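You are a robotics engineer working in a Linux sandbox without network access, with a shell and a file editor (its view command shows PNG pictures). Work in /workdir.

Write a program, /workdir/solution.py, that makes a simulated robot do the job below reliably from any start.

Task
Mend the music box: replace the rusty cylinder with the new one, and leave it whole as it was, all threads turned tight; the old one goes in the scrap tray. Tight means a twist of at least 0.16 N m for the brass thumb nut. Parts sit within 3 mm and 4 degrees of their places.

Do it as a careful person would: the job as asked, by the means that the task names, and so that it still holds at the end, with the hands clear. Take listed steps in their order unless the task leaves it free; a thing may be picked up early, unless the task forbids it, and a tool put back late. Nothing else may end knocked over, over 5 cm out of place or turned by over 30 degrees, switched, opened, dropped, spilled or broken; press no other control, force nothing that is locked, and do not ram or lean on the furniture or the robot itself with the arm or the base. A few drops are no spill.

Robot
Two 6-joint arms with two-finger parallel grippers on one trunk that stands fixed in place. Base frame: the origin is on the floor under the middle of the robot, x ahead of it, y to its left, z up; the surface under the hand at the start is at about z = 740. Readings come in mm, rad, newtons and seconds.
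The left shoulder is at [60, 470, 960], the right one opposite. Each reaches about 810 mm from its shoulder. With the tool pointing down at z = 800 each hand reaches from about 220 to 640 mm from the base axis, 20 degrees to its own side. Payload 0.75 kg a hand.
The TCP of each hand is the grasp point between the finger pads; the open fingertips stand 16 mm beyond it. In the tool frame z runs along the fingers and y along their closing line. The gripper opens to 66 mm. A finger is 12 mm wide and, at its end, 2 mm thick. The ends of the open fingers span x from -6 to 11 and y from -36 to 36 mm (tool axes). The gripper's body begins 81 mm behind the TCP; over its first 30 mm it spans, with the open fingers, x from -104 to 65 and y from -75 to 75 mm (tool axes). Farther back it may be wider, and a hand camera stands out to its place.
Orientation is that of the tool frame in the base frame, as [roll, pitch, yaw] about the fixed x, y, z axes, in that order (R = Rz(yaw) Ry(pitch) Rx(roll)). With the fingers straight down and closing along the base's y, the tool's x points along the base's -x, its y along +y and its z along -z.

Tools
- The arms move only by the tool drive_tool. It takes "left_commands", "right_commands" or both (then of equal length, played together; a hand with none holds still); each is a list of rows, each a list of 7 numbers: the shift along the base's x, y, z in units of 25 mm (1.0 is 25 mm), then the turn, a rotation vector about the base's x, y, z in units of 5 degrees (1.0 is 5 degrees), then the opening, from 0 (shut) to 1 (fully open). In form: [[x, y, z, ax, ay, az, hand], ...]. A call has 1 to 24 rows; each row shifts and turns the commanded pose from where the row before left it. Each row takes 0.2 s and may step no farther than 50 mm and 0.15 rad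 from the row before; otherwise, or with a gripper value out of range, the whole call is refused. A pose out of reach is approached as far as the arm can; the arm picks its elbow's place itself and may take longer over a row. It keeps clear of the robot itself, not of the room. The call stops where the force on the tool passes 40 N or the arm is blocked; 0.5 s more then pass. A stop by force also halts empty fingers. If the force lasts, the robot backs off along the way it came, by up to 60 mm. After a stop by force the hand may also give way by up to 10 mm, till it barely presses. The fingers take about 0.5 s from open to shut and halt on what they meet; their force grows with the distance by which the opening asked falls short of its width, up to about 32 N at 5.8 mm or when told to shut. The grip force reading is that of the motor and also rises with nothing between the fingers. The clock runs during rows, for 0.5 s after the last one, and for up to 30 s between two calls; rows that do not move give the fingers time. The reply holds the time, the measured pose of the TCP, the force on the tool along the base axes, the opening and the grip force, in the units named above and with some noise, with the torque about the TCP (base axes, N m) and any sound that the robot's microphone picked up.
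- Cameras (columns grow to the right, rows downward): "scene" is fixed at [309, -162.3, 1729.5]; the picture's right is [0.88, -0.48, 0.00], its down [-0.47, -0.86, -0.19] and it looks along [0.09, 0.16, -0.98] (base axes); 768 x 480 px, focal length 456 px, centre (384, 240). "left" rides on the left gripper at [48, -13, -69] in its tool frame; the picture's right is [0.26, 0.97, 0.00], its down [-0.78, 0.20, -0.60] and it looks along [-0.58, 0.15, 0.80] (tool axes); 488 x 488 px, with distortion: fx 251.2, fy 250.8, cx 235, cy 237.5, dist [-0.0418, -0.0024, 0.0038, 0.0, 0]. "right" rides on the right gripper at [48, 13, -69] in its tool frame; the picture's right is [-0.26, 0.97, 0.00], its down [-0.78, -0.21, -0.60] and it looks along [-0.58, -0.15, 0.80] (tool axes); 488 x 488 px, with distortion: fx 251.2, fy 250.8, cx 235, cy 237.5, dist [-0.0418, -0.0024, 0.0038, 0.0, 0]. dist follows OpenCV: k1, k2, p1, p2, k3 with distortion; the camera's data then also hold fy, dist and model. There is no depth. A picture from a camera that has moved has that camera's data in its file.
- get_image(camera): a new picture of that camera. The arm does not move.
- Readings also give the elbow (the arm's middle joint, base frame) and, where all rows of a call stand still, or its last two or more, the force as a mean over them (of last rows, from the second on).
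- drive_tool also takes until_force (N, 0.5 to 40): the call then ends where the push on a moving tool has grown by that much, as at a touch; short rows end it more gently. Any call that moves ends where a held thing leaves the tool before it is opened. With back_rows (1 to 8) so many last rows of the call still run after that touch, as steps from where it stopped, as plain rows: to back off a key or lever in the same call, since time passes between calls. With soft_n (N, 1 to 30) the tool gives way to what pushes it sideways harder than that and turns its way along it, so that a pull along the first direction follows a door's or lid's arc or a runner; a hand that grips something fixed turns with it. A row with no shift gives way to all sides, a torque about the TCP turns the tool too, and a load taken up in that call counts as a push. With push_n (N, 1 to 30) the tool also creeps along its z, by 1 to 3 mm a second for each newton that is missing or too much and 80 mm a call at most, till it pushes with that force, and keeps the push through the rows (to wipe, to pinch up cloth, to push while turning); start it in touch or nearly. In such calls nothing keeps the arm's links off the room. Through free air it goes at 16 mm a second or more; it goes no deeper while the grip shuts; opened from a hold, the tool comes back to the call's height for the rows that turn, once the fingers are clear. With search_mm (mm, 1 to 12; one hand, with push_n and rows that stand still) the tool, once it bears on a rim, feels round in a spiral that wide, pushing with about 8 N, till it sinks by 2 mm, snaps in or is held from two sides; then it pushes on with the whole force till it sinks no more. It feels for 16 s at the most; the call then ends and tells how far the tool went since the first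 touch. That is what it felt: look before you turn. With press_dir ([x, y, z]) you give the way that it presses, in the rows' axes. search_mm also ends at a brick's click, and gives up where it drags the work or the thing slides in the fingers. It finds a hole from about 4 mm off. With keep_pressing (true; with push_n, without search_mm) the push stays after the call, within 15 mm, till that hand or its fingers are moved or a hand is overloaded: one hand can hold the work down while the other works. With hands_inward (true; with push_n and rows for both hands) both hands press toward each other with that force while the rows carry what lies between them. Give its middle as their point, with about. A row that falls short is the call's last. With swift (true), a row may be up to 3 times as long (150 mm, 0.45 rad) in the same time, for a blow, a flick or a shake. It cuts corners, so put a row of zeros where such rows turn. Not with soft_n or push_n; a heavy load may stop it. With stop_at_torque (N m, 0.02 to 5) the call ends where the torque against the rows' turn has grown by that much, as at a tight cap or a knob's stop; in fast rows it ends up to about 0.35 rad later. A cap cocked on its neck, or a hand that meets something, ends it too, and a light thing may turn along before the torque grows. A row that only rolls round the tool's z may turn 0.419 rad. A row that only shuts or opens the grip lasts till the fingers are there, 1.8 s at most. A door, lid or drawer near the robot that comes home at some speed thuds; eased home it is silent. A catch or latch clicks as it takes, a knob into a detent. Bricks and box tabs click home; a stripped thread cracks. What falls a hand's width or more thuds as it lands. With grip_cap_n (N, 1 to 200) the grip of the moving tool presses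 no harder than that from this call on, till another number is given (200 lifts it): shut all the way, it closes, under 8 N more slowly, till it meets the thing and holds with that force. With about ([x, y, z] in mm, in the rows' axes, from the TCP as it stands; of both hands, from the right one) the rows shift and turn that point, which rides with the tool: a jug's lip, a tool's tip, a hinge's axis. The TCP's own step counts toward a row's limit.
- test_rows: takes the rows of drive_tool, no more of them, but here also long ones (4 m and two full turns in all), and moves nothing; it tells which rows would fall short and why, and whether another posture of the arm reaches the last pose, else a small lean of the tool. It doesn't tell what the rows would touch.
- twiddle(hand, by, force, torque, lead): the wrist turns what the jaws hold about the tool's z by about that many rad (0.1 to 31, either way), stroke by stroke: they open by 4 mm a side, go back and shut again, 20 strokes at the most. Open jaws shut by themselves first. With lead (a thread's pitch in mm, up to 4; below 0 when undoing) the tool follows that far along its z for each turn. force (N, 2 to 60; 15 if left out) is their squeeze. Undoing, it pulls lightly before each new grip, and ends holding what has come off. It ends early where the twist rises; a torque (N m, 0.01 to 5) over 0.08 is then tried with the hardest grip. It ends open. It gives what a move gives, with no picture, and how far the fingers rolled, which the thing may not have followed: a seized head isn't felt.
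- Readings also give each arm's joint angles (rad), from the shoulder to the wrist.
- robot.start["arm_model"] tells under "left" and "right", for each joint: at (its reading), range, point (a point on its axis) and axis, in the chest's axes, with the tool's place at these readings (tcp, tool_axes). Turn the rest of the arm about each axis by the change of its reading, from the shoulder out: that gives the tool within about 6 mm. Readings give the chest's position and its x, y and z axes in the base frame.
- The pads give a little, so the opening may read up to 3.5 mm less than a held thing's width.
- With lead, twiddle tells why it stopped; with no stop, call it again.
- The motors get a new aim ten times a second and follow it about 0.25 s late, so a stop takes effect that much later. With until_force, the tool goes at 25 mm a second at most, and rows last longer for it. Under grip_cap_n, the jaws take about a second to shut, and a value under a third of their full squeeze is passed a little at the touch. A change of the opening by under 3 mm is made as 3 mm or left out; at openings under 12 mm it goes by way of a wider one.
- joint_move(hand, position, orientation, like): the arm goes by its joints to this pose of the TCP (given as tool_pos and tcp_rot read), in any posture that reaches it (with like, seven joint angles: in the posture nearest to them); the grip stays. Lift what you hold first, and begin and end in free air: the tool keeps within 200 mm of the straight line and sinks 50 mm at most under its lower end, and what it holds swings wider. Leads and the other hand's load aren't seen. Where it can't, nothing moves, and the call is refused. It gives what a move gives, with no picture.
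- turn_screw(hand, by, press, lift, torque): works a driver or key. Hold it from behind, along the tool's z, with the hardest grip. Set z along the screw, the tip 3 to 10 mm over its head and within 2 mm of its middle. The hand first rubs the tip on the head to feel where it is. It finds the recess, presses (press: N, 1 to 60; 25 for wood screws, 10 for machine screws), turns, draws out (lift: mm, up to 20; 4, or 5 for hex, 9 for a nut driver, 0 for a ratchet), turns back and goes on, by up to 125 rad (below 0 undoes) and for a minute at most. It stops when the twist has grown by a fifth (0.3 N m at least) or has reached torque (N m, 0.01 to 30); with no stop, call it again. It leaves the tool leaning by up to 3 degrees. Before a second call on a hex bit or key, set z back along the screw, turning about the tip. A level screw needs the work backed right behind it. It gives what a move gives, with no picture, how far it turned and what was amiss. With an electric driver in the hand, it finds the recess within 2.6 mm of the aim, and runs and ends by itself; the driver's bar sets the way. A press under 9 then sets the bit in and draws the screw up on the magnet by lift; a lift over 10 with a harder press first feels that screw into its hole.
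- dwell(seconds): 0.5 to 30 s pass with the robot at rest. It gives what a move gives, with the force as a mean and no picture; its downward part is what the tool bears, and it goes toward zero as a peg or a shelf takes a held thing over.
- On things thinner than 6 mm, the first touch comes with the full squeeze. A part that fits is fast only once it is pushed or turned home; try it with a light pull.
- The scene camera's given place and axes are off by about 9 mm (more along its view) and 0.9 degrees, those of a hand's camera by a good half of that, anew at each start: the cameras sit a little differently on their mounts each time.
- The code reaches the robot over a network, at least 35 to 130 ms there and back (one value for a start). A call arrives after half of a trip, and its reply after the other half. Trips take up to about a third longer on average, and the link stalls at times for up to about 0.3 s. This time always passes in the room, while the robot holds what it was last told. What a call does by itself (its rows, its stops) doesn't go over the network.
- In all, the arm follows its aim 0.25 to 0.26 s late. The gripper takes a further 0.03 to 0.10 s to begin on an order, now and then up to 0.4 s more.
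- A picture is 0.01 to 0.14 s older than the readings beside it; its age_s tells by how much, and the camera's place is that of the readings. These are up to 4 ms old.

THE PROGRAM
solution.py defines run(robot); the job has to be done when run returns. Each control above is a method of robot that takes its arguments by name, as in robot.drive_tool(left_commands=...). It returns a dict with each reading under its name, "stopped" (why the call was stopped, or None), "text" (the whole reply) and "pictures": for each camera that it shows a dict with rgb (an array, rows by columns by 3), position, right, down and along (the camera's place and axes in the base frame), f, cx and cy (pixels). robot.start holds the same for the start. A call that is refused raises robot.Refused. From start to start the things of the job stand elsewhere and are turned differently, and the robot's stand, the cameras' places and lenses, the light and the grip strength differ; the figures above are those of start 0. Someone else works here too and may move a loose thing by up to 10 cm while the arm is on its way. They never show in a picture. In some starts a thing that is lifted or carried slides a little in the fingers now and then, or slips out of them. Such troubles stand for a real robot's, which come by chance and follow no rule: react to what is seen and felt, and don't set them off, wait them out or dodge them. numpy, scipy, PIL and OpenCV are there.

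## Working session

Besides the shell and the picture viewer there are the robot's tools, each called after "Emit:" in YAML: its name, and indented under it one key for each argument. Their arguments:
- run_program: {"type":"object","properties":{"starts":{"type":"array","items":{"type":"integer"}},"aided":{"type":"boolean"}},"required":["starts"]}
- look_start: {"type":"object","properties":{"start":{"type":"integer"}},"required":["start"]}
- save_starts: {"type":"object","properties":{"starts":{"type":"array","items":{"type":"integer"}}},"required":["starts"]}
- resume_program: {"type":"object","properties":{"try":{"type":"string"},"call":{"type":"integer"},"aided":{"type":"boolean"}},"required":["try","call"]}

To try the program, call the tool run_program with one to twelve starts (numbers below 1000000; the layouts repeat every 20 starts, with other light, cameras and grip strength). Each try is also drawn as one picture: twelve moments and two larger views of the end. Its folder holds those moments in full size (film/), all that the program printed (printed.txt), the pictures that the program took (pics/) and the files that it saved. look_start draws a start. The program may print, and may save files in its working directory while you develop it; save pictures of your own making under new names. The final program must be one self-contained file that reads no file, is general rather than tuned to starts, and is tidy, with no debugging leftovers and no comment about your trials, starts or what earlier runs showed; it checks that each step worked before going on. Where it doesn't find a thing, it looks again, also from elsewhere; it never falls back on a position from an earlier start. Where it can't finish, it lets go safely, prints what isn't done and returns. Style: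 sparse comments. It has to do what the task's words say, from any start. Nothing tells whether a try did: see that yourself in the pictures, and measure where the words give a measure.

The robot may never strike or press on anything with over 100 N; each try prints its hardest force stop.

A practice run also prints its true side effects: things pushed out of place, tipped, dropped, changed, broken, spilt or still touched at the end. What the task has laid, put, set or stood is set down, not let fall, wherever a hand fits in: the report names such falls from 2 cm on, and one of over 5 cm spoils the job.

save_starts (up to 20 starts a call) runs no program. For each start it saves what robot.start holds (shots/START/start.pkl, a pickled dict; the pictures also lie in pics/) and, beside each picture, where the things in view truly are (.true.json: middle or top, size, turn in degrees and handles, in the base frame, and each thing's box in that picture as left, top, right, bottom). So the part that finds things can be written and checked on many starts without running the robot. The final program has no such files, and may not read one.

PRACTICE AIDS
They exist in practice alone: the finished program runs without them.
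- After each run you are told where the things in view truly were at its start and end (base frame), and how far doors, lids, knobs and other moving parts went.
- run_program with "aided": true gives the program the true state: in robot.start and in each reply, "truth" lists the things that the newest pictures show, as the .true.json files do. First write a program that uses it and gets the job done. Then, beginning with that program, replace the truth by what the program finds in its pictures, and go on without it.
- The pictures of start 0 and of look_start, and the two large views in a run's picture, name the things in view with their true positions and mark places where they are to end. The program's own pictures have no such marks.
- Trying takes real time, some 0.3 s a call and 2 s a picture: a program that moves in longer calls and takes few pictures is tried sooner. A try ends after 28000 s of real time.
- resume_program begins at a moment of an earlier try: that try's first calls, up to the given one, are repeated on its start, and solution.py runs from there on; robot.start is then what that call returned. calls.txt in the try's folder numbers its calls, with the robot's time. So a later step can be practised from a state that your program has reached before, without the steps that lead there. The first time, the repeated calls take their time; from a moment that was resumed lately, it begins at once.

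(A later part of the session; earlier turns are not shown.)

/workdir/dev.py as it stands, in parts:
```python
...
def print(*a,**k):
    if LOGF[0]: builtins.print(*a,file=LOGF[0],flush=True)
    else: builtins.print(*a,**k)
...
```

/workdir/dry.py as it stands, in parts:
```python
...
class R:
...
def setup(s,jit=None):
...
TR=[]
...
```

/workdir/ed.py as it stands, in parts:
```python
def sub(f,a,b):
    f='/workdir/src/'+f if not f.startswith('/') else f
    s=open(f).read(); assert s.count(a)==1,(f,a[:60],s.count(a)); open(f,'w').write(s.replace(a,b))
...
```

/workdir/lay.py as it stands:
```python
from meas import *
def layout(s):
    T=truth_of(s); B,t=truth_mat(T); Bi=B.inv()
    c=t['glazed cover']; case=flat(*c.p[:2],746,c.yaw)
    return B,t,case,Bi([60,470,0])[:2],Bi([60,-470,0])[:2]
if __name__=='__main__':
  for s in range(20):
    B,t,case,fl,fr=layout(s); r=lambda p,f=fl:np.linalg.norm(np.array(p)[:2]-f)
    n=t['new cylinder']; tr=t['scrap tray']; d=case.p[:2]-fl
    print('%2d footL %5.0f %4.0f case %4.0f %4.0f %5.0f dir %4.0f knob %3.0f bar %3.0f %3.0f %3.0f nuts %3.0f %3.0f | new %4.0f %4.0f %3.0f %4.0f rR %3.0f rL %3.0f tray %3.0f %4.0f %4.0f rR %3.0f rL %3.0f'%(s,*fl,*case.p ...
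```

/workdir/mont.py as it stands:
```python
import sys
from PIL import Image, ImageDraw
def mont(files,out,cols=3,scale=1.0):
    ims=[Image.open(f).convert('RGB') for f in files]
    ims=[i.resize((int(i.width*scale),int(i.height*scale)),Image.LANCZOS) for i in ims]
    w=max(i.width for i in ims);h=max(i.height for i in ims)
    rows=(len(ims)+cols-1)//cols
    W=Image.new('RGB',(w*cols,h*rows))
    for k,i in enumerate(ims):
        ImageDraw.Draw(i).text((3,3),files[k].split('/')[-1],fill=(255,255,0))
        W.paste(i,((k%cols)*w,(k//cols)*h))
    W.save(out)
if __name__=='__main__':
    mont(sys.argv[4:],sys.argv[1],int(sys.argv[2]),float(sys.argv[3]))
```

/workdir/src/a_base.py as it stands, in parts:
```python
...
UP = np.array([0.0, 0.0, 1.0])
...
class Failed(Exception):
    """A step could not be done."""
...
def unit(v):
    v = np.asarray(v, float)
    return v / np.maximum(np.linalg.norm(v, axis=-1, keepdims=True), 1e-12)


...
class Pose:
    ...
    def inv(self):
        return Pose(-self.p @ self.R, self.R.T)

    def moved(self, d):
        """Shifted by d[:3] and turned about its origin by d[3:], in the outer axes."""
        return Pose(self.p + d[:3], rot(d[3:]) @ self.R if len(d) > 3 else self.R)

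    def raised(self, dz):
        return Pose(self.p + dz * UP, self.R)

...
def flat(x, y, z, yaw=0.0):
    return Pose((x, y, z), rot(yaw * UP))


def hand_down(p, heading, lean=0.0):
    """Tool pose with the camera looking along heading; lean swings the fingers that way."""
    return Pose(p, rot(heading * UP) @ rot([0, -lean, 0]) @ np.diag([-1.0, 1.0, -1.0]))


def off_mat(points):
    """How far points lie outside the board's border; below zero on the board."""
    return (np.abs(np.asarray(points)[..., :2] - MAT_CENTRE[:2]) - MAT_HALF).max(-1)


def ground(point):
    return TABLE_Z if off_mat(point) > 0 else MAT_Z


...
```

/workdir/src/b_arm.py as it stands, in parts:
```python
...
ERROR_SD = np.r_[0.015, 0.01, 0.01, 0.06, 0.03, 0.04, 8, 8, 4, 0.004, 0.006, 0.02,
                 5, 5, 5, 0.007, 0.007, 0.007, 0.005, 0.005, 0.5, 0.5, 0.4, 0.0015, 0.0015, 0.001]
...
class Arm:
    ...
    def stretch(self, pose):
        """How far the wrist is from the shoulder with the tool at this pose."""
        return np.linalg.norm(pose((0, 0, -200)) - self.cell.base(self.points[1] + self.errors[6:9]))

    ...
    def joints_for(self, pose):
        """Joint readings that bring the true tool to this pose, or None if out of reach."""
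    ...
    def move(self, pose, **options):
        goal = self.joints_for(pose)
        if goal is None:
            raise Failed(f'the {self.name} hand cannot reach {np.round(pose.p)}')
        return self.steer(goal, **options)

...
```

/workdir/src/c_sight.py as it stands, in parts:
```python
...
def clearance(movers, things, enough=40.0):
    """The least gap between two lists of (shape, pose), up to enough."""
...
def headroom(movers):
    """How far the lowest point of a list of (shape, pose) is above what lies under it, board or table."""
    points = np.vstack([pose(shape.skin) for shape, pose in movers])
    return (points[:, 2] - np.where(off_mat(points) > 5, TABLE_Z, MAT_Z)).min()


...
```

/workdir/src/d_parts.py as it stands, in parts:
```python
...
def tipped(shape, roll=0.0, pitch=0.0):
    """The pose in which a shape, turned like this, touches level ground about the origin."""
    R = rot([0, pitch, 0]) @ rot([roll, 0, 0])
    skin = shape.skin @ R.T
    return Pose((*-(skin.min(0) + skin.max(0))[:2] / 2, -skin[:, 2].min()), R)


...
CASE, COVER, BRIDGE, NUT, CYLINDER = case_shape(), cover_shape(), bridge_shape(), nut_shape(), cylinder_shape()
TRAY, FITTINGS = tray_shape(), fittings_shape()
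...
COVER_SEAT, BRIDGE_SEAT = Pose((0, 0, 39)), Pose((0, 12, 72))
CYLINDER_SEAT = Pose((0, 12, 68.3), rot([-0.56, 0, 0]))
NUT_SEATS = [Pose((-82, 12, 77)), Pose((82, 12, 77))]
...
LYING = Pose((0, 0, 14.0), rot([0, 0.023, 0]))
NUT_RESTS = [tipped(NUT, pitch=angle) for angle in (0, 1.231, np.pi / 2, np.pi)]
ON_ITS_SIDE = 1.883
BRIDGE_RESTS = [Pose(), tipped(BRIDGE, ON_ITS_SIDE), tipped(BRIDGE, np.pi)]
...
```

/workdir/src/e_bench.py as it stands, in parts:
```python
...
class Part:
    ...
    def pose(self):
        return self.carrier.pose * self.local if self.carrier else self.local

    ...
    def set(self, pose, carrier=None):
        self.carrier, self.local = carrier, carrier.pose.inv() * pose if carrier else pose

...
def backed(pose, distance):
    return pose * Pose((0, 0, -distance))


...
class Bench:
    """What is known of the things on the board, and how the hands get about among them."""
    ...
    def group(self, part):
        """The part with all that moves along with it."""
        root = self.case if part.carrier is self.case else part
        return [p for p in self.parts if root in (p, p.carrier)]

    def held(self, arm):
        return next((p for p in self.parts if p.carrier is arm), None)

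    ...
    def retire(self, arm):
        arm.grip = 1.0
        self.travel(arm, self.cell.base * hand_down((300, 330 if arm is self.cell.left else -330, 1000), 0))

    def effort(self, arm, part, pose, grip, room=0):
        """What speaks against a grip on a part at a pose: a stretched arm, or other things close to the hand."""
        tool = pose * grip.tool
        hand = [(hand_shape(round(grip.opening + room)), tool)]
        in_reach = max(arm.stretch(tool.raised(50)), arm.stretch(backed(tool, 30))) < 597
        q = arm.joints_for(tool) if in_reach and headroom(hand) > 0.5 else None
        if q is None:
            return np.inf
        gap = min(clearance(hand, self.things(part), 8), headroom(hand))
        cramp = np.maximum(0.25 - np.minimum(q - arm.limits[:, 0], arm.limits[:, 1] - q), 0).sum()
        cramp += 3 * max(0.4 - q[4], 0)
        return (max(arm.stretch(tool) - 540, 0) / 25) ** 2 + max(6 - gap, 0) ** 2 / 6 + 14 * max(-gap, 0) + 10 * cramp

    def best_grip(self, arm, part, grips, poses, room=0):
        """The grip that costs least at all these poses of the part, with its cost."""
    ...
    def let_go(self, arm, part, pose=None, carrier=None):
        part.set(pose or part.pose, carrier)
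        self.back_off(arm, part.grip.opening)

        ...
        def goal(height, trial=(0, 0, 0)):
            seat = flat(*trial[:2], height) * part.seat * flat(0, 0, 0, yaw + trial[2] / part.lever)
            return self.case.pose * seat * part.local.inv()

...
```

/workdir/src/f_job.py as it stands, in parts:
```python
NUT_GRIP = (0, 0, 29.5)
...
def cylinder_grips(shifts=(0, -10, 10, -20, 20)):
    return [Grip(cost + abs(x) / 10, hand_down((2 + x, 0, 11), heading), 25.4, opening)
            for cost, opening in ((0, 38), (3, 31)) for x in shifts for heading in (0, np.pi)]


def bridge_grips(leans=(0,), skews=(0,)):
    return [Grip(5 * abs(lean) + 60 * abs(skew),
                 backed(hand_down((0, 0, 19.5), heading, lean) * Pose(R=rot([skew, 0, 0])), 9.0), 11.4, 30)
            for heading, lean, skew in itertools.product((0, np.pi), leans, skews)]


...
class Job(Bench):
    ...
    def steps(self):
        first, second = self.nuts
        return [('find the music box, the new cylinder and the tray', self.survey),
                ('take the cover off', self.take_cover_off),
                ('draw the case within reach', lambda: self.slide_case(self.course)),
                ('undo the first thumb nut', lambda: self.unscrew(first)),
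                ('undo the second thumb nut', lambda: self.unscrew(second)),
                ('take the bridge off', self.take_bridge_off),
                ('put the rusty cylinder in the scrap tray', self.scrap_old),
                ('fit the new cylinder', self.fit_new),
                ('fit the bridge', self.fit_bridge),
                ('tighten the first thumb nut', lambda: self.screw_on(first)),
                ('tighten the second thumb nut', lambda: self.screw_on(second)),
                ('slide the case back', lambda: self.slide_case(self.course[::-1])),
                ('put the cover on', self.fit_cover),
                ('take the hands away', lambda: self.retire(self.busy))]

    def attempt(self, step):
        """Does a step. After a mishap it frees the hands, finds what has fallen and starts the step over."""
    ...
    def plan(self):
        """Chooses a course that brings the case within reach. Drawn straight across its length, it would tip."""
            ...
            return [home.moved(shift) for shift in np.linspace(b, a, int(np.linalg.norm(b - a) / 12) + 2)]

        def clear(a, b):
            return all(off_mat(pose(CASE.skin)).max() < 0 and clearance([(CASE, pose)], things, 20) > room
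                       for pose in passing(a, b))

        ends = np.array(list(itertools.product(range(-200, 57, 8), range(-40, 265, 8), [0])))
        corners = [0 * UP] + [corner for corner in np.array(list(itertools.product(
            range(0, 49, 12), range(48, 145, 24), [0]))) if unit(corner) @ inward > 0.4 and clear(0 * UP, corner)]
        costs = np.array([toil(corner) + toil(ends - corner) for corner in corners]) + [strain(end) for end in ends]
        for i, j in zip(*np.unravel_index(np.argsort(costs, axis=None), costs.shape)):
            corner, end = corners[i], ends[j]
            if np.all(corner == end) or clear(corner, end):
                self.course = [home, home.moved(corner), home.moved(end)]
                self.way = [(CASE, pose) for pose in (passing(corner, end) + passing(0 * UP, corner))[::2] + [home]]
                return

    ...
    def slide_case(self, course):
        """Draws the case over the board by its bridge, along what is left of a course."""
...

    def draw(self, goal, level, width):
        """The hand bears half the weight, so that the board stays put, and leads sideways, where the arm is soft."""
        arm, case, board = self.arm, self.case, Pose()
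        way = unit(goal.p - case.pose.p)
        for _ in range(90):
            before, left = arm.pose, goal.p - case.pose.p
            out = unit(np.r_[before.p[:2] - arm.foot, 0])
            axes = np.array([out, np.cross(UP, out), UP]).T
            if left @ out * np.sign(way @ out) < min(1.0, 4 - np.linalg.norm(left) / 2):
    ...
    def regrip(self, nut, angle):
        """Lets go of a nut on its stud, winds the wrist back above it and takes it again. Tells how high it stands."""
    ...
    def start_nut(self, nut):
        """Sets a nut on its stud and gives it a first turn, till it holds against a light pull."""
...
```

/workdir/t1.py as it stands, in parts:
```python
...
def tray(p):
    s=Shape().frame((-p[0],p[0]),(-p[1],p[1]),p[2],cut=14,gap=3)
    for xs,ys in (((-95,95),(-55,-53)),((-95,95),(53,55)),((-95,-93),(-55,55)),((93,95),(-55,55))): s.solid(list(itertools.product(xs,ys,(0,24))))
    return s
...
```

```bash
cd /workdir/runs/080_start521; tail -n 90 calls.txt | tr '\n' ';'; echo; cd pics; ls *.png | sort -n | tail -n 18 | tr '\n' ' '; python3 ../../../mont.py /workdir/v/o1.png 6 0.5 $(ls *.png | sort -n | tail -n 18)
```

```text
881 1117.7 s drive_tool;882 1121.9 s drive_tool;883 1122.7 s drive_tool;884 1123.5 s drive_tool;885 1124.5 s drive_tool;886 1126.2 s drive_tool;887 1129.6 s drive_tool;888 1129.7 s get_image;889 1131.9 s drive_tool;890 1132.8 s drive_tool;891 1133.6 s drive_tool;892 1134.4 s drive_tool;893 1135.2 s drive_tool;894 1136.1 s drive_tool;895 1137.1 s drive_tool;896 1142.9 s drive_tool;897 1143.7 s drive_tool;898 1144.5 s drive_tool;899 1145.6 s drive_tool;900 1147.2 s drive_tool;901 1150.6 s drive_tool;902 1150.7 s get_image;903 1152.8 s drive_tool;904 1153.6 s drive_tool;905 1154.5 s drive_tool;906 1155.3 s drive_tool;907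 1156.1 s drive_tool;908 1157.0 s drive_tool;909 1157.8 s drive_tool;910 1158.8 s drive_tool;911 1164.4 s drive_tool;912 1165.2 s drive_tool;913 1166.1 s drive_tool;914 1167.1 s drive_tool;915 1168.7 s drive_tool;916 1172.3 s drive_tool;917 1172.5 s get_image;918 1174.3 s drive_tool;919 1175.1 s drive_tool;920 1176.0 s drive_tool;921 1176.8 s drive_tool;922 1177.6 s drive_tool;923 1178.5 s drive_tool;924 1179.5 s drive_tool;925 1186.5 s drive_tool;926 1190.5 s drive_tool;927 1191.6 s drive_tool;928 1193.2 s drive_tool;929 1196.6 s drive_tool;930 1196.7 s get_image;931 1198.5 s drive_tool;932 1199.3 s drive_tool;933 1200.2 s drive_tool;934 1201.0 s drive_tool;935 1201.8 s drive_tool;936 1202.7 s drive_tool;937 1203.7 s drive_tool;938 1206.5 s drive_tool;939 1207.5 s drive_tool;940 1209.1 s drive_tool;941 1210.4 s drive_tool;942 1210.5 s get_image;943 1212.3 s drive_tool;944 1213.1 s drive_tool;945 1213.9 s drive_tool;946 1214.8 s drive_tool;947 1215.6 s drive_tool;948 1216.4 s drive_tool;949 1217.2 s drive_tool;950 1218.0 s drive_tool;951 1219.1 s drive_tool;952 1219.9 s drive_tool;953 1220.7 s drive_tool;954 1221.6 s drive_tool;955 1222.4 s drive_tool;956 1223.2 s drive_tool;957 1224.0 s drive_tool;958 1224.9 s drive_tool;959 1225.7 s drive_tool;960 1226.5 s drive_tool;961 1227.3 s drive_tool;962 1228.1 s drive_tool;963 1229.0 s drive_tool;964 1229.8 s drive_tool;965 1230.6 s drive_tool;966 1231.4 s drive_tool;967 1232.5 s drive_tool;968 1234.1 s drive_tool;969 1235.1 s drive_tool;970 1245.3 s drive_tool;
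759_left.png 772_left.png 785_left.png 797_left.png 810_left.png 852_left.png 855_left.png 864_left.png 870_left.png 872_left.png 893_left.png 914_left.png 927_left.png 945_left.png 960_left.png 975_left.png 989_left.png 1001_left.png 
```

View /workdir/v/o1.png

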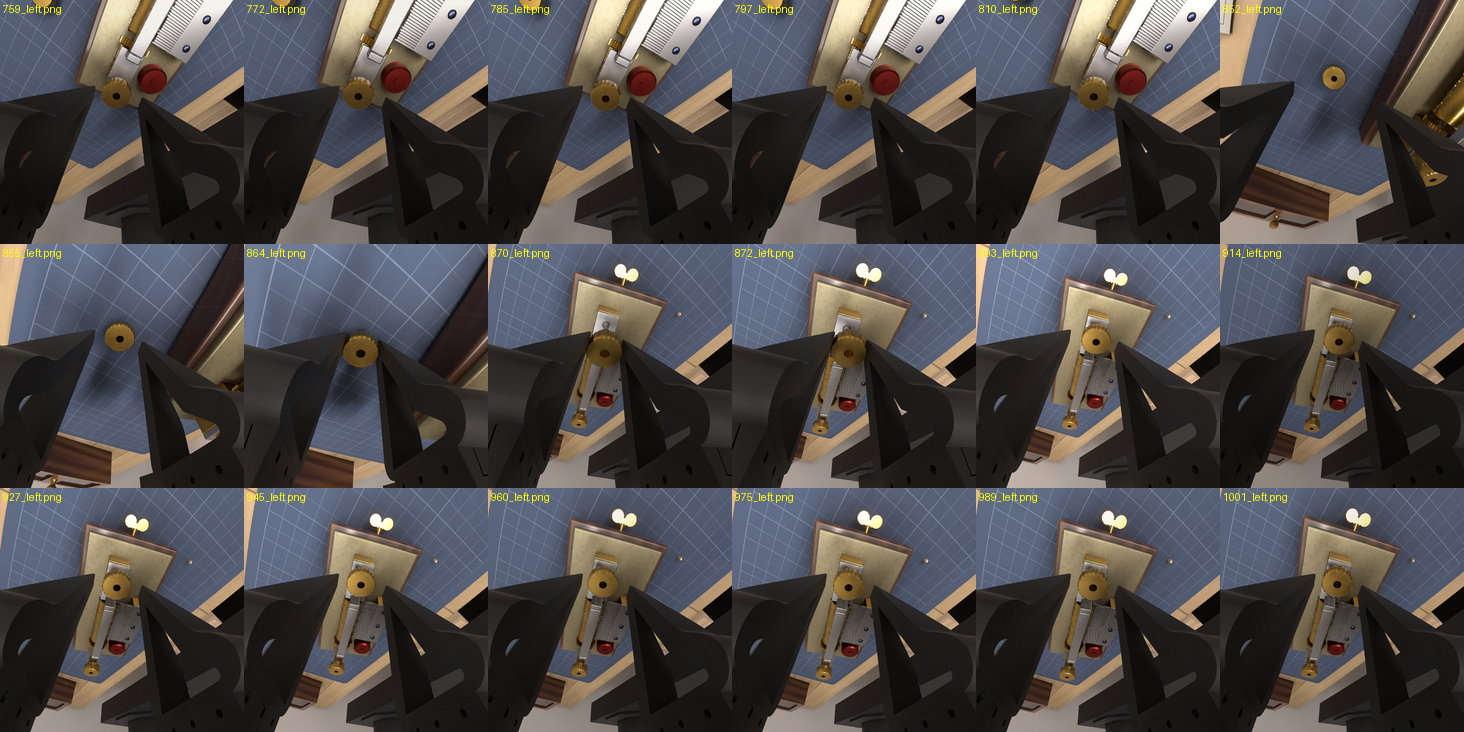

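View /workdir/runs/080_start521/film.png

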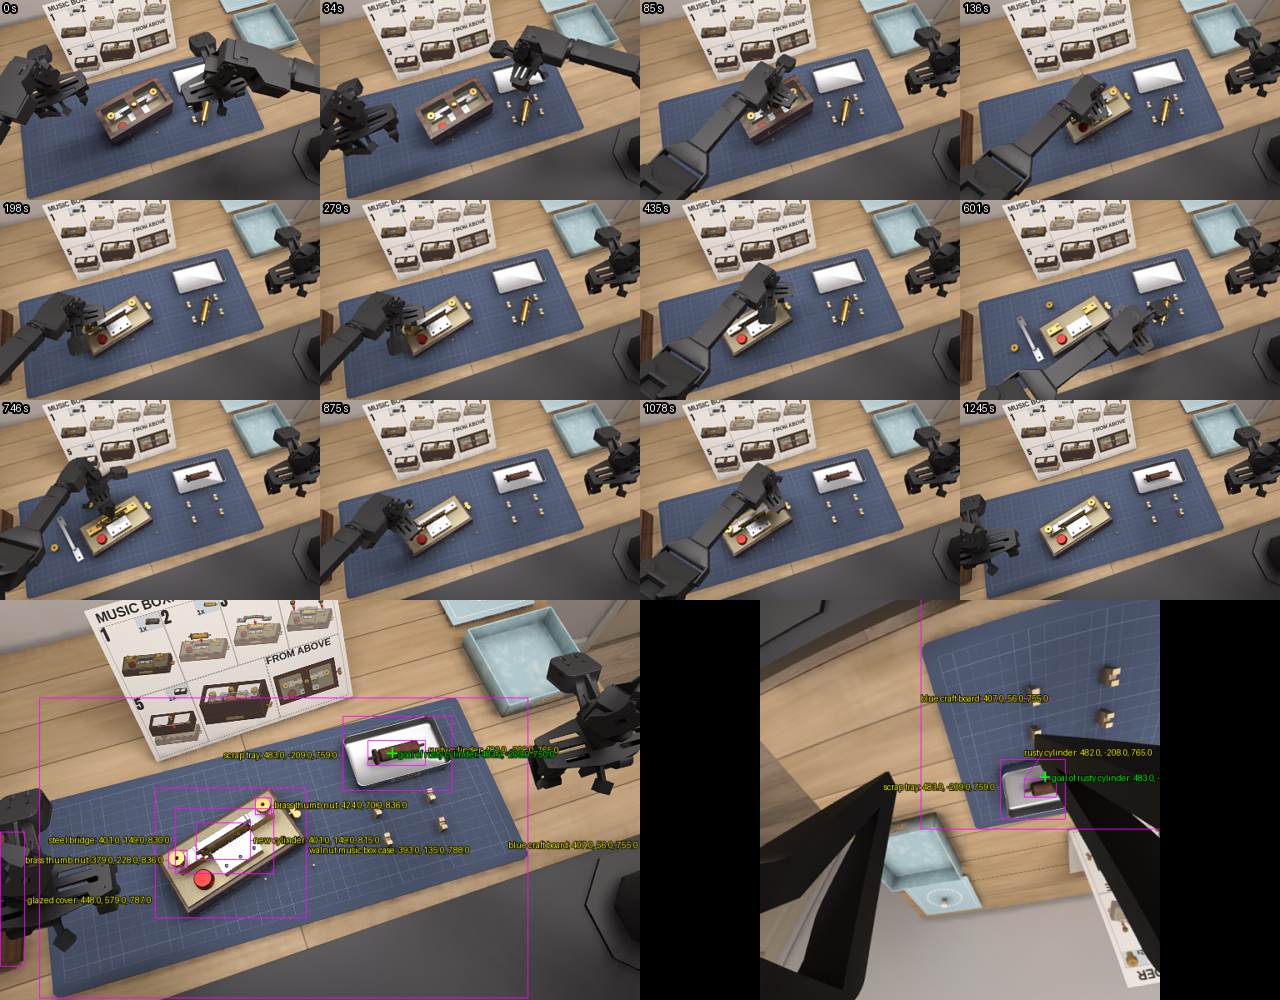

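```bash
cd /workdir; cat dry.py; echo ------; cat dryrand.py; nproc; free -g; cat ed.py
```

```text
"""kinematic dry run of the planning on all layouts"""
import sys,io,contextlib,time
import dev
from lay import *
class R:
    def __init__(s,st): s.start=st; s.n=0
def fake_follow(self,path,loaded=False,**k):
    for P in path:
        self.q=self.solve(P,self.q+DROOP,self.chain)-DROOP; TR.append((self.name,self.pose.p))
    return None
def fake_steer(self,goal,**k):
    a=self.pose; self.q=goal.copy(); TR.append((self.name,a.p,self.pose.p)); return None
Arm.steer=fake_steer; Arm.relax=lambda s:None; Arm.settle=lambda s,p,*a,**k: s.move(p)
def fake_roll(s,a,**k): s.q[5]+=a
Arm.roll=fake_roll
def fake_grip(s,w,**k): s.grip=w/66
Arm.set_grip=fake_grip; Arm.rest=lambda s,*a,**k:None
Arm.opening=property(lambda s:s.grip*66 if s.grip else 25.)
Arm.look=lambda s,*a:None; Arm.view=None
Bench.track=lambda s,*a,**k:0; Bench.inspect=lambda s,*a:None; Bench.feel=lambda s,*a:None
def fake_close(s,arm,part): arm.grip=0; return True
Bench.close=fake_close
def fake_creep(s,arm,goal,*a,**k): arm.move(goal); return 0
Bench.creep=fake_creep
class FF:
    share=1;count=0;chi=0
    def __init__(s,p): s.pose=p
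    def temper(s,*a): return s
Bench.fit=lambda s,part,v,g,*a,**k:FF(g); Bench.clutter=lambda s,*a:0
Job.regrip=lambda s,nut,a:(s.arm.move(s.wrist_at(nut.pose(NUT_GRIP),a)),6.)[1]
Bench.find=lambda s,*a,**k:None
def fake_draw(s,goal,*a):
    t=s.arm.pose.moved(goal.p-s.case.pose.p); s.case.set(goal); s.arm.move(t); return True
Job.draw=fake_draw; Job.comes_off=lambda s:True
def fake_screw(s,nut):
    Job.comes_off=lambda s:False
    s.start_nut(nut); s.regrip(nut,2.65); s.let_go(s.arm,nut,s.case.pose*nut.seat,s.case)
    Job.comes_off=lambda s:True
Job.screw_on=fake_screw; Arm.nudge=lambda s,*a:None
def setup(s,jit=None):
    B,t,case,fl,fr=layout(s); st=pickle.load(open(f'/workdir/shots/{s}/start.pkl','rb'))
    j=Job(R(st)); j.cell.base=B.inv()
    j.arm,j.helper=j.cell.arms
    n=t['new cylinder']; tr=t['scrap tray']; tr=flat(*tr.p[:2],746,tr.yaw)
    if jit: case,n,tr=jit(j,case,n,tr)
    j.case.set(case); j.home=case; j.new.set(n); j.tray.set(tr)
    for part, seat in zip((j.cover, j.bridge, j.old, *j.nuts),(COVER_SEAT, BRIDGE_SEAT, CYLINDER_SEAT, *NUT_SEATS)): part.set(case * seat, j.case)
    return j
def draw(j,im,col,parts=None):
    px=lambda P:np.round(np.c_[(640-P[:,1])*.34,(250-P[:,0])*.34]).astype(np.int32)
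    for sh,po in parts:
        if sh is FITTINGS:
            for q in px(sh.skin): im[q[1],q[0]]=col
        else: cv2.polylines(im,[cv2.convexHull(px(po(sh.skin)))],True,col)
    return px
TR=[]
def one(s,jit=None):
    j=setup(s,jit); TR.clear(); im=np.zeros((170,370,3),np.uint8); msg='ok'; t0=time.time()
    px=draw(j,im,(110,110,110),j.things()); cv2.polylines(im,[px(np.array([[-180,-420],[180,-420],[180,440],[-180,440]]))],True,(60,60,255))
    def snap(col,*ps): draw(j,im,col,[(p.shape,p.pose) for p in ps])
    try:
        with contextlib.redirect_stdout(io.StringIO()):
            j.retire(j.helper); j.busy=None
            j.take_cover_off(); snap((255,120,0),j.cover)
            j.slide_case(j.course); snap((255,255,255),j.case)
            for nut in j.nuts: j.unscrew(nut); snap((255,255,0),nut)
            j.take_bridge_off(); snap((0,255,255),j.bridge)
            j.scrap_old(); snap((255,0,0),j.old)
            j.fit_new(); j.fit_bridge()
            if hasattr(j,'screw_on'):
                Job.run_down=lambda s,nut,seat:s.let_go(s.arm,nut,s.case.pose*seat,s.case)
                for nut in j.nuts: j.screw_on(nut)
                j.slide_case(j.course[::-1]); j.fit_cover(); j.retire(j.arm)
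    except Failed as e: msg=str(e)
    cv2.putText(im,f'{s} {msg}',(2,10),0,.35,(255,255,0))
    print(s,msg,'shift',*[c.p[:2]-j.home.p[:2] for c in j.course[1:]],'%.0fs'%(time.time()-t0),flush=True)
    return im
if __name__=='__main__':
    S=[int(a) for a in sys.argv[1:]] or range(20)
    sheet([one(s) for s in S],4)
------
from dry import *
def make(seed):
    rng=np.random.default_rng(seed)
    def jit(j,case,n,tr):
        while True:
            foot=np.array([rng.uniform(-400,-275),rng.uniform(290,535)]); yaw=np.radians(rng.uniform(-3,3))
            case=flat(rng.uniform(-20,95),rng.uniform(10,200),746,np.radians(rng.uniform(-140,-35)))
            d=np.linalg.norm(case.p[:2]-foot)
            if 390<d<615 and off_mat(case(CASE.skin)).max()<-5 and clearance([(CASE,case)],[(FITTINGS,Pose())])>8: break
        j.cell.base=flat(*foot,0,yaw)*Pose((-60,-470,0))
        while True:
            n=flat(-80,-230,767,-np.pi/2) if rng.random()<.3 else flat(rng.uniform(-62,-40),rng.uniform(-275,-205),746,rng.uniform(-np.pi,np.pi))*LYING
            tr=flat(84,-252,746,-np.pi/2) if rng.random()<.7 else flat(rng.uniform(65,100),rng.uniform(-300,-190),746,np.radians(rng.uniform(-125,-55)))
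            if n.p[2]>765 or clearance([(CYLINDER,n)],[(FITTINGS,Pose()),(TRAY,tr)])>0: break
        print(seed,'foot',foot.round(),'case',case.p[:2].round(),round(np.degrees(case.yaw)),'d',round(d),end=' ')
        return case,n,tr
    return jit
for s in eval(sys.argv[1]): one(0,make(s))
2
               total        used        free      shared  buff/cache   available
Mem:               3           0           2           0           1           3
Swap:              0           0           0
def sub(f,a,b):
    f='/workdir/src/'+f if not f.startswith('/') else f
    s=open(f).read(); assert s.count(a)==1,(f,a[:60],s.count(a)); open(f,'w').write(s.replace(a,b))
def swap(f,start,end,b):
    f='/workdir/src/'+f; s=open(f).read(); assert s.count(start)==1,(start,s.count(start)); i=s.index(start); k=s.index(end,i+1) if end else len(s)
    open(f,'w').write(s[:i]+b+s[k:])
```

```bash
cd /workdir; cat > t57.py <<'E'
from dry import *
j=setup(1); home=j.case.pose; j.cover.set(flat(20,520,740))
j.old.set(j.tray.pose*LYING); j.new.set(home*CYLINDER_SEAT,j.case)
grips=bridge_grips((0,0.15,-0.15,0.3,-0.3,0.45,-0.45),(0,0.07,-0.07,0.14,-0.14))
for dy in (40,60,70,76,81,86,92,104,120):
    j.case.set(flat(*(home.p+(-16,dy,0)),home.yaw+0.03))
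    c,g=j.best_grip(j.arm,j.bridge,grips,[j.bridge.pose,home*BRIDGE_SEAT])
    print(dy,round(c,1),round(g.cost,1))
E
python3 t57.py; python3 - <<'E'
from ed import *
sub('e_bench.py','''        gap = min(clearance(hand, self.things(part), 8), headroom(hand))
''','''        along = [p for p in self.group(part) if p is not part]
        things = [(p.shape, pose * part.pose.inv() * p.pose) for p in along] + self.things(part, *along)
        gap = min(clearance(hand, things, 8), headroom(hand))
''')
E
echo fixed; python3 t57.py
```

```text
40 0.1 0
60 1.4 0.8
70 33.7 2.2
76 71.5 6.5
81 90.5 1.5
86 87.6 4.2
92 70.5 5.0
104 2.0 0
120 0.1 0
fixed
40 0.1 0
60 0.1 0
70 0.1 0
76 0.1 0
81 0.1 0
86 0.1 0
92 0.1 0
104 0.1 0
120 0.1 0
```

```bash
cd /workdir; python3 - <<'E'
from ed import *
sub('f_job.py',"('slide the case back', lambda: self.slide_case(self.course[::-1])),","('slide the case back', self.slide_back),")
sub('f_job.py','''    def draw(self, goal, level, width):''','''    def slide_back(self):
        """The cover can go on even if the case stays where it is."""
        try:
            self.attempt(lambda: self.slide_case(self.course[::-1]))
        except Failed as reason:
            print(f'Not done: slide the case back ({reason}).')

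    def draw(self, goal, level, width):''')
E
cat > fuzz.py <<'E'
"""planner fuzz: python3 fuzz.py 'range(0,100)' [p_move p_slip]"""
from dry import *
import traceback
PM,PS=[float(a) for a in sys.argv[2:4]] or (0.12,0.05)
EV=[]; RNG=[None]; J=[None]
def rand_layout(rng):
    def jit(j,case,n,tr):
        while True:
            foot=np.array([rng.uniform(-400,-275),rng.uniform(290,535)]); yaw=np.radians(rng.uniform(-3,3))
            case=flat(rng.uniform(-20,95),rng.uniform(10,200),746,np.radians(rng.uniform(-135,-37)))
            d=np.linalg.norm(case.p[:2]-foot)
            if 390<d<605 and off_mat(case(CASE.skin)).max()<-5 and clearance([(CASE,case)],[(FITTINGS,Pose())])>8: break
        j.cell.base=flat(*foot,0,yaw)*Pose((-60,-470,0))
        while True:
            n=flat(-80,-230,767,-np.pi/2) if rng.random()<.3 else flat(rng.uniform(-62,-40),rng.uniform(-275,-205),746,rng.uniform(-np.pi,np.pi))*LYING
            tr=flat(84,-252,746,-np.pi/2) if rng.random()<.7 else flat(rng.uniform(65,100),rng.uniform(-300,-190),746,np.radians(rng.uniform(-125,-55)))
            if clearance([(TRAY,tr)],[(CASE,case),(FITTINGS,Pose())])>5 and (n.p[2]>765 or clearance([(CYLINDER,n)],[(FITTINGS,Pose()),(TRAY,tr)])>0): break
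        return case,n,tr
    return jit
def land(j,part,at,r,rests,spin):
    rng=RNG[0]
    for k in range(300):
        a=rng.uniform(0,2*np.pi); xy=at[:2]+(r+k/5)*np.sqrt(rng.random())*np.array([np.cos(a),np.sin(a)])
        rest=rests[rng.integers(len(rests))]
        pose=flat(*xy,ground(xy),part.pose.yaw+rng.uniform(-spin,spin))*rest
        o=off_mat(pose(part.shape.skin))
        if (o.max()<0 or o.min()>0) and xy[0]>-215 and clearance([(part.shape,pose)],j.things(*j.group(part)))>1: return pose
    return None
_rf=Bench.reach_for
def rf(s,arm,part,grips,then=()):
    rng=RNG[0]
    if not part.carrier and rng.random()<PM and not any('moved' in e for e in EV):
        p=land(s,part,part.pose.p,100,part.rests[:2] if part in s.nuts else part.rests[:1],0.8)
        if p is not None:
            EV.append('moved %s %s t%.0f'%(part.name,p.p[:2].round(),np.degrees(p.tilt))); part.set(p)
    return _rf(s,arm,part,grips,then)
Bench.reach_for=rf
_tv=Bench.travel
def tv(s,arm,goal):
    rng=RNG[0]; a=arm.pose.p; _tv(s,arm,goal); part=s.held(arm)
    if part and rng.random()<PS and not any('slip' in e for e in EV):
        t=rng.random(); rests=part.rests
        if part is s.bridge: rests=list(rests)+[tipped(BRIDGE,-ON_ITS_SIDE)]
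        if part in s.nuts: rests=[rests[0],rests[1],rests[1],rests[3]]
        p=land(s,part,a*t+goal.p*(1-t),20 if part is s.cover else 60,rests,0.4)
        if p is not None:
            EV.append('slip %s %s t%.0f'%(part.name,p.p[:2].round(),np.degrees(p.tilt))); part.set(p); raise Failed('slipped')
Bench.travel=tv
def settle(s,arm,part,*a,**k):
    P=part.pose; t=P.tilt
    if part in s.nuts and t>0.05:
        part.set(flat(*P.p[:2],ground(P.p),np.arctan2(*P.R[1::-1,2]))*NUT_RESTS[0 if t<.45 else 1 if t<2.6 else 3])
    elif part is s.bridge and t>0.05:
        roll=np.arctan2(*P.R[2,1:]); y=np.arctan2(P.R[1,0],P.R[0,0])
        part.set(flat(*P(part.middle)[:2],ground(P.p),y)*(Pose() if t<.75 else tipped(BRIDGE,np.sign(roll)*ON_ITS_SIDE) if t<2.6 else BRIDGE_RESTS[2]))
Bench.find=settle
def fdraw(s,goal,*a):
    rng=RNG[0]; g=goal.moved(np.r_[rng.normal(0,4,2),0,0,0,rng.normal(0,.05)])
    t=s.arm.pose.moved(g.p-s.case.pose.p); s.case.set(g)
    if s.arm.joints_for(t) is not None: s.arm.move(t)
    return True
Job.draw=fdraw
def fscrew(s,nut):
    Job.comes_off=lambda s:False
    try: s.start_nut(nut); s.regrip(nut,2.65); s.let_go(s.arm,nut,s.case.pose*nut.seat,s.case)
    finally: Job.comes_off=lambda s:True
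Job.screw_on=fscrew
def build(seed):
    rng=RNG[0]=np.random.default_rng(seed); EV.clear(); TR.clear(); Job.comes_off=lambda s:True
    j=J[0]=setup(seed%20,rand_layout(rng) if seed//20%2 else None)
    for a in j.cell.arms: a.errors[:12]=0.7*ERROR_SD[:12]*rng.normal(size=12)
    j.retire(j.helper); j.busy=None; j.plan()
    return j
def go(seed):
    t0=time.time(); j=build(seed); msg='ok'; out=io.StringIO()
    with contextlib.redirect_stdout(out):
        for what,step in j.steps()[1:]:
            try: j.attempt(step)
            except Failed as e: msg=f'FAIL {what}: {e}'; j.tb=''.join(traceback.format_exception(e.__cause__)); break
    L=[l[24:] if l.startswith('Start') else l for l in out.getvalue().splitlines() if l.startswith(('Starting','Not done')) and not l.endswith(': slipped')]
    print(seed,msg,'|','; '.join(EV),'|','; '.join(dict.fromkeys(L)),'%.0fs'%(time.time()-t0),flush=True)
    return j
if __name__=='__main__':
    for s in eval(sys.argv[1]): go(s)
E
export OMP_NUM_THREADS=1 OPENBLAS_NUM_THREADS=1
(python3 fuzz.py 'range(0,400,2)' > v/fz0.txt 2>&1 &) ; (python3 fuzz.py 'range(1,400,2)' > v/fz1.txt 2>&1 &) ; sleep 420; cat v/fz0.txt v/fz1.txt | sort -n
```

```text
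 > travel r [ -19.5 -479.6 1000. ]
 > travel r [ -44.8 -356.1 1000. ]
 > travel r [ -62. -359. 1000.]
 > travel r [ -63.8 -380.9 1000. ]
 > travel r [ -64.8 -438.9 1000. ]
 > travel r [ -67.8 -413.9 1000. ]
 > travel r [ -88.4 -353.3 1000. ]
 > travel r [ -89. -346. 1000.]
 > travel r [ -90.7 -316.5 1000. ]
 > travel r [ -91.4 -315.3 1000. ]
 > travel r [ -92. -323. 1000.]
 > travel r [ -92.3 -491.7 1000. ]
 > travel r [ -93.5 -378.5 1000. ]
 > travel r [-102.2 -346.3 1000. ]
 > travel r [-104.5 -361.6 1000. ]
 > travel r [-104.8 -344.9 1000. ]
 > travel r [-105.  -275.9 1000. ]
 > travel r [-105.5 -304.9 1000. ]
 > travel r [-107. -328. 1000.]
 > travel r [-112.5 -408.8 1000. ]
 > travel r [-114.2 -403.1 1000. ]
 > travel r [-115. -335. 1000.]
 > travel r [-116.4 -301.  1000. ]
 > travel r [-135.  -462.6 1000. ]
 > travel r [-150.3 -372.8 1000. ]
 > travel r [-151. -300. 1000.]
 > travel r [-156.9 -405.9 1000. ]
 > travel r [-157. -403. 1000.]
 > travel r [-164.9 -414.4 1000. ]
0 ok |  |  21s
1 ok | slip new cylinder [-106. -210.] t1; moved new cylinder [-162.  -79.] t1 | the left hand does not get round the new cylinder 23s
2 ok |  |  23s
3 ok | slip thumb nut [-32. 238.] t71; moved new cylinder [-143. -183.] t1 |  29s
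4 ok |  |  21s
5 ok | moved rusty cylinder [ -75. -115.] t1 |  21s
6 ok |  |  19s
7 ok | slip cover [ 12. 365.] t0; moved bridge [-110.  307.] t0 |  27s
8 ok | slip cover [ 15. 372.] t0; moved new cylinder [-30. -40.] t1 |  27s
9 ok | moved new cylinder [ -47. -258.] t1 |  23s
10 ok |  |  21s
11 ok | moved rusty cylinder [-10. -44.] t1; slip thumb nut [-81. 140.] t71 |  126s
12 ok | moved bridge [ 81. 296.] t0 |  26s
13 ok | slip rusty cylinder [-115.  -46.] t1; moved cover [-13. 615.] t0 |  22s
14 ok | slip thumb nut [126.  34.] t71; moved thumb nut [ 64. 259.] t0 |  42s
15 ok | slip rusty cylinder [   6. -208.] t1; moved bridge [101. 330.] t0 |  24s
16 ok | moved bridge [-13. 410.] t0 |  23s
17 ok | moved thumb nut [108. 238.] t71 | the left hand does not get round the thumb nut 37s
18 ok | moved new cylinder [-105.  107.] t1; slip new cylinder [ 64. 234.] t1 |  22s
19 ok |  |  22s
20 FAIL put the rusty cylinder in the scrap tray: the left hand does not get round the rusty cylinder |  | the left hand does not get round the rusty cylinder 27s
21 ok | slip rusty cylinder [  13. -284.] t1 |  24s
22 ok | moved thumb nut [ 28. 341.] t0 |  24s
23 ok | moved bridge [ 27. 336.] t0 |  21s
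24 ok |  |  25s
26 ok | slip new cylinder [-7. 53.] t1 |  25s
28 ok |  |  26s
30 ok |  |  21s
32 ok | moved new cylinder [-100. -132.] t1 |  21s
```

```bash
cd /workdir; export OMP_NUM_THREADS=1 OPENBLAS_NUM_THREADS=1; cat > t58.py <<'E'
from fuzz import *
j=go(int(sys.argv[1])) if 0 else None
import fuzz
fuzz.PM,fuzz.PS=0.12,0.05
for seed in eval(os.environ['S']):
    j=go(seed)
    print(getattr(j,'tb','')[-900:])
    print('feet',j.arm.foot,j.helper.foot,'course',[c.p[:2].round() for c in j.course],'case',j.case.pose.p,np.degrees(j.case.pose.yaw))
    for p in j.parts: print(' ',p.name,p.pose.p.round(),round(np.degrees(p.pose.yaw)),'tilt',round(np.degrees(p.pose.tilt)),getattr(p.carrier,'name',''))
    if j.old.carrier:
      for g in cylinder_grips([0]):
        t=j.old.pose*g.tool
        print(j.effort(j.arm,j.old,j.old.pose,g),j.arm.stretch(t),j.arm.stretch(t.raised(50)),j.arm.stretch(backed(t,30)),j.arm.joints_for(t))
    print(j.arm.limits.T)
E
S='[20]' python3 t58.py 2>&1 | grep -v "> travel"
```

```text
20 FAIL put the rusty cylinder in the scrap tray: the left hand does not get round the rusty cylinder |  | the left hand does not get round the rusty cylinder 41s
src/f_job.py", line 395, in scrap_old
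    self.fetch(arm, old, cylinder_grips([0]) if old.carrier else cylinder_grips(), rise=40)
    ~~~~~~~~~~^^^^^^^^^^^^^^^^^^^^^^^^^^^^^^^^^^^^^^^^^^^^^^^^^^^^^^^^^^^^^^^^^^^^^^^^^^^^^
  File "/workdir/src/f_job.py", line 173, in fetch
    self.pick(other, part, grips, rise=rise)
    ~~~~~~~~~^^^^^^^^^^^^^^^^^^^^^^^^^^^^^^^
  File "/workdir/dev.py", line 72, in g
    r=f(self,*a,**k)
  File "/workdir/src/e_bench.py", line 379, in pick
    self.reach_for(arm, part, grips, then)
    ~~~~~~~~~~~~~~^^^^^^^^^^^^^^^^^^^^^^^^
  File "/workdir/fuzz.py", line 36, in rf
    return _rf(s,arm,part,grips,then)
  File "/workdir/dev.py", line 72, in g
    r=f(self,*a,**k)
  File "/workdir/src/e_bench.py", line 356, in reach_for
    raise Failed(f'the {arm.name} hand does not get round the {part.name}')
dev.Failed: the left hand does not get round the rusty cylinder

feet [-365.08  400.45] [-411.58 -537.21] course [array([40., 88.]), array([40., 88.]), array([ 48., 104.])] case [ 40.1   87.74 746.  ] -127.97932437394283
  case [ 40.  88. 746.] -128 tilt 0 
  cover [ 22. 536. 740.] -174 tilt 0 
  bridge [ 46. 320. 746.] -128 tilt 0 
  thumb nut [ 94. 284. 746.] 124 tilt 0 
  thumb nut [-26. 188. 746.] 106 tilt 0 
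  rusty cylinder [ 50.  80. 814.] -128 tilt 32 case
  new cylinder [ -80. -230.  767.] -90 tilt 0 
  scrap tray [  89. -251.  746.] -80 tilt 0 
inf 636.7751323789313 641.3631186863732 654.4914975628353 None
inf 636.7751323789313 641.3631186863732 654.4914975628353 None
inf 636.7751323789313 641.3631186863732 654.4914975628353 None
inf 636.7751323789313 641.3631186863732 654.4914975628353 None
[[-3.05 -1.82  0.03 -3.05 -1.83 -3.05]
 [ 3.05  1.22  3.11  3.05  2.2   3.05]]
```

```bash
cd /workdir; export OMP_NUM_THREADS=1 OPENBLAS_NUM_THREADS=1; cat > t59.py <<'E'
from dry import *
for s in range(20):
    j=setup(s); c=j.case.pose; j.plan()
    tools=[seat*hand_down(NUT_GRIP,0) for seat in NUT_SEATS]+[CYLINDER_SEAT*cylinder_grips()[0].tool]
    B=j.cell.base.inv()
    print(s,'foot',j.arm.foot.round(),'case',c.p[:2].round(),'yaw %.0f'%np.degrees(c.yaw),'base',B(c.p)[:2].round(),'d %.0f'%np.linalg.norm(c.p[:2]-j.arm.foot),'r %.0f'%np.linalg.norm(B(c.p)[:2]),'peg %.0f'%clearance([(CASE,c)],[(FITTINGS,Pose())],100),'edge %.0f'%off_mat(c(CASE.skin)).max(),'stretch',[round(j.arm.stretch(c*t)) for t in tools],'->',[round(j.arm.stretch(j.course[-1]*t)) for t in tools],*[(k.p-c.p)[:2].round() for k in j.course[1:]])
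E
python3 t59.py; grep -h -v "> travel" v/fz0.txt v/fz1.txt | sort -n | awk '$1>23' | cut -c1-230
```

```text
0 foot [-329.  454.] case [28. 72.] yaw -99 base [417.  88.] d 523 r 426 peg 34 edge -75 stretch [496, 593, 627] -> [423, 505, 550] [0. 0.] [-24.  96.]
1 foot [-361.  413.] case [-0. 20.] yaw -74 base [407.  65.] d 533 r 412 peg 12 edge -90 stretch [477, 620, 602] -> [421, 556, 548] [0. 0.] [-16.  72.]
2 foot [-302.  441.] case [88. 16.] yaw -86 base [450.  45.] d 577 r 452 peg 62 edge -24 stretch [532, 656, 664] -> [426, 552, 556] [0. 0.] [-80.  72.]
3 foot [-340.  401.] case [21. 34.] yaw -53 base [428. 109.] d 516 r 442 peg 12 edge -40 stretch [446, 606, 549] -> [397, 555, 501] [0. 0.] [-32.  40.]
4 foot [-346.  304.] case [36. 88.] yaw -46 base [438. 247.] d 439 r 503 peg 40 edge -19 stretch [377, 529, 492] -> [377, 529, 492] [0. 0.] [0. 0.]
5 foot [-280.  394.] case [42. 51.] yaw -87 base [394. 138.] d 471 r 417 peg 66 edge -72 stretch [431, 551, 561] -> [431, 551, 561] [0. 0.] [0. 0.]
6 foot [-359.  520.] case [ 31. 177.] yaw -44 base [444. 120.] d 520 r 460 peg 81 edge -22 stretch [448, 609, 543] -> [393, 554, 489] [0. 0.] [-40.  40.]
7 foot [-359.  491.] case [ 16. 163.] yaw -118 base [430. 136.] d 498 r 451 peg 13 edge -55 stretch [507, 542, 621] -> [449, 468, 555] [0. 0.] [-24.  80.]
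8 foot [-355.  465.] case [23. 53.] yaw -49 base [438.  58.] d 559 r 442 peg 19 edge -34 stretch [487, 648, 579] -> [393, 553, 486] [0. 0.] [-64.  72.]
9 foot [-332.  477.] case [63. 40.] yaw -106 base [455.  33.] d 589 r 456 peg 59 edge -27 stretch [569, 652, 699] -> [427, 490, 549] [0. 0.] [-64. 160.]
10 foot [-359.  451.] case [-16. 157.] yaw -89 base [398. 170.] d 452 r 433 peg 13 edge -103 stretch [422, 526, 553] -> [422, 526, 553] [0. 0.] [0. 0.]
11 foot [-317.  487.] case [42. 98.] yaw -107 base [425.  87.] d 529 r 434 peg 37 edge -47 stretch [512, 592, 641] -> [433, 498, 555] [0. 0.] [-32.  96.]
12 foot [-291.  365.] case [ 9. 96.] yaw -69 base [365. 206.] d 403 r 419 peg 36 edge -72 stretch [352, 491, 476] -> [352, 491, 476] [0. 0.] [0. 0.]
13 foot [-397.  397.] case [ 31. 191.] yaw -62 base [488. 264.] d 475 r 555 peg 83 edge -41 stretch [430, 557, 560] -> [430, 557, 560] [0. 0.] [0. 0.]
14 foot [-290.  423.] case [57. 54.] yaw -69 base [413. 107.] d 506 r 427 peg 59 edge -25 stretch [447, 594, 568] -> [409, 555, 530] [0. 0.] [-24.  32.]
15 foot [-347.  472.] case [ 24. 111.] yaw -37 base [431. 109.] d 518 r 445 peg 41 edge -25 stretch [445, 605, 520] -> [395, 555, 470] [0. 0.] [-40.  32.]
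16 foot [-357.  438.] case [72. 32.] yaw -105 base [474.  49.] d 591 r 477 peg 61 edge -19 stretch [575, 650, 704] -> [435, 487, 554] [0. 0.] [-72. 160.]
17 foot [-328.  458.] case [ 2. 40.] yaw -95 base [397.  58.] d 532 r 401 peg 19 edge -109 stretch [494, 609, 626] -> [425, 521, 555] [0. 0.] [  0. 112.]
18 foot [-391.  500.] case [ 30. 151.] yaw -132 base [481. 121.] d 547 r 496 peg 9 edge -26 stretch [575, 569, 672] -> [497, 452, 567] [0. 0.] [-16. 160.]
19 foot [-343.  503.] case [ 80. 183.] yaw -95 base [488. 157.] d 531 r 513 peg 93 edge -30 stretch [511, 595, 641] -> [431, 506, 557] [0. 0.] [-56.  72.]
24 ok |  |  25s
25 FAIL put the rusty cylinder in the scrap tray: the left hand does not get round the rusty cylinder |  | the left hand does not get round the rusty cylinder 30s
26 ok | slip new cylinder [-7. 53.] t1 |  25s
27 ok | slip rusty cylinder [-46.  19.] t1 |  35s
28 ok |  |  26s
29 ok | moved new cylinder [ -72. -104.] t1 |  27s
30 ok |  |  21s
32 ok | moved new cylinder [-100. -132.] t1 |  21s
34 ok | moved rusty cylinder [-137.   66.] t1 |  24s
36 ok | moved thumb nut [ 96. 118.] t0 |  38s
```

```bash
cd /workdir; export OMP_NUM_THREADS=1 OPENBLAS_NUM_THREADS=1; python3 - <<'E'
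from ed import *
sub('f_job.py','''            range(0, 49, 12), range(48, 145, 24), [0]))) if unit(corner) @ inward > 0.4 and clear(0 * UP, corner)]''','''            range(0, 73, 8), range(32, 145, 16), [0]))) if unit(corner) @ inward > 0 and clear(0 * UP, corner)]''')
E
python3 t60.py '[212,124,20,222,25,57,38,232,59,215]'
```

```text
212 556 foot [-350.  529.] case [15. 92.] yaw -112 peg 12 edge -64 stretch [555, 629, 683] -> [441, 483, 556] [24. 48.](in 0.40 y 0.07) [-48. 120.](in 0.95 y 0.70) 4s
124 560 foot [-378.  434.] case [20. 73.] yaw -119 peg 13 edge -50 stretch [545, 580, 660] -> [468, 460, 560] [24. 48.](in 0.27 y 0.05) [-32. 120.](in 0.84 y 0.70) 5s
20 635 foot [-365.  403.] case [40. 88.] yaw -128 peg 9 edge -20 stretch [540, 540, 638] -> [539, 534, 635] [ 8. 16.](in 0.20 y 0.20) 6s
222 552 foot [-331.  420.] case [35. 84.] yaw -127 peg 9 edge -27 stretch [515, 532, 621] -> [467, 447, 552] [24. 32.](in 0.10 y 0.01) [-16.  96.](in 0.79 y 0.72) 7s
25 562 foot [-380.  290.] case [22. 10.] yaw -116 peg 9 edge -52 stretch [505, 529, 614] -> [474, 458, 562] [24. 64.](in 0.25 y 0.10) [-16.  64.](in 0.75 y 0.64) 7s
57 585 foot [-315.  405.] case [19. 85.] yaw -120 peg 8 edge -50 stretch [471, 508, 585] -> [471, 508, 585] 2s
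38 550 foot [-296.  412.] case [36. 36.] yaw -128 peg 13 edge -25 stretch [513, 542, 625] -> [455, 453, 550] [16. 64.](in 0.57 y 0.40) [-8. 56.](in 0.84 y 0.72) 9s
232 570 foot [-328.  454.] case [11. 79.] yaw -108 peg 18 edge -76 stretch [489, 567, 617] -> [451, 504, 570] [16. 96.](in 0.62 y 0.15) 5s
59 560 foot [-327.  492.] case [23. 45.] yaw -119 peg 8 edge -47 stretch [561, 621, 685] -> [464, 462, 560] [ 32. 240.](in 0.70 y 0.37) 6s
215 560 foot [-343.  432.] case [18. 71.] yaw -112 peg 20 edge -61 stretch [506, 565, 629] -> [460, 467, 560] [ 32. 176.](in 0.57 y 0.21) 6s
```

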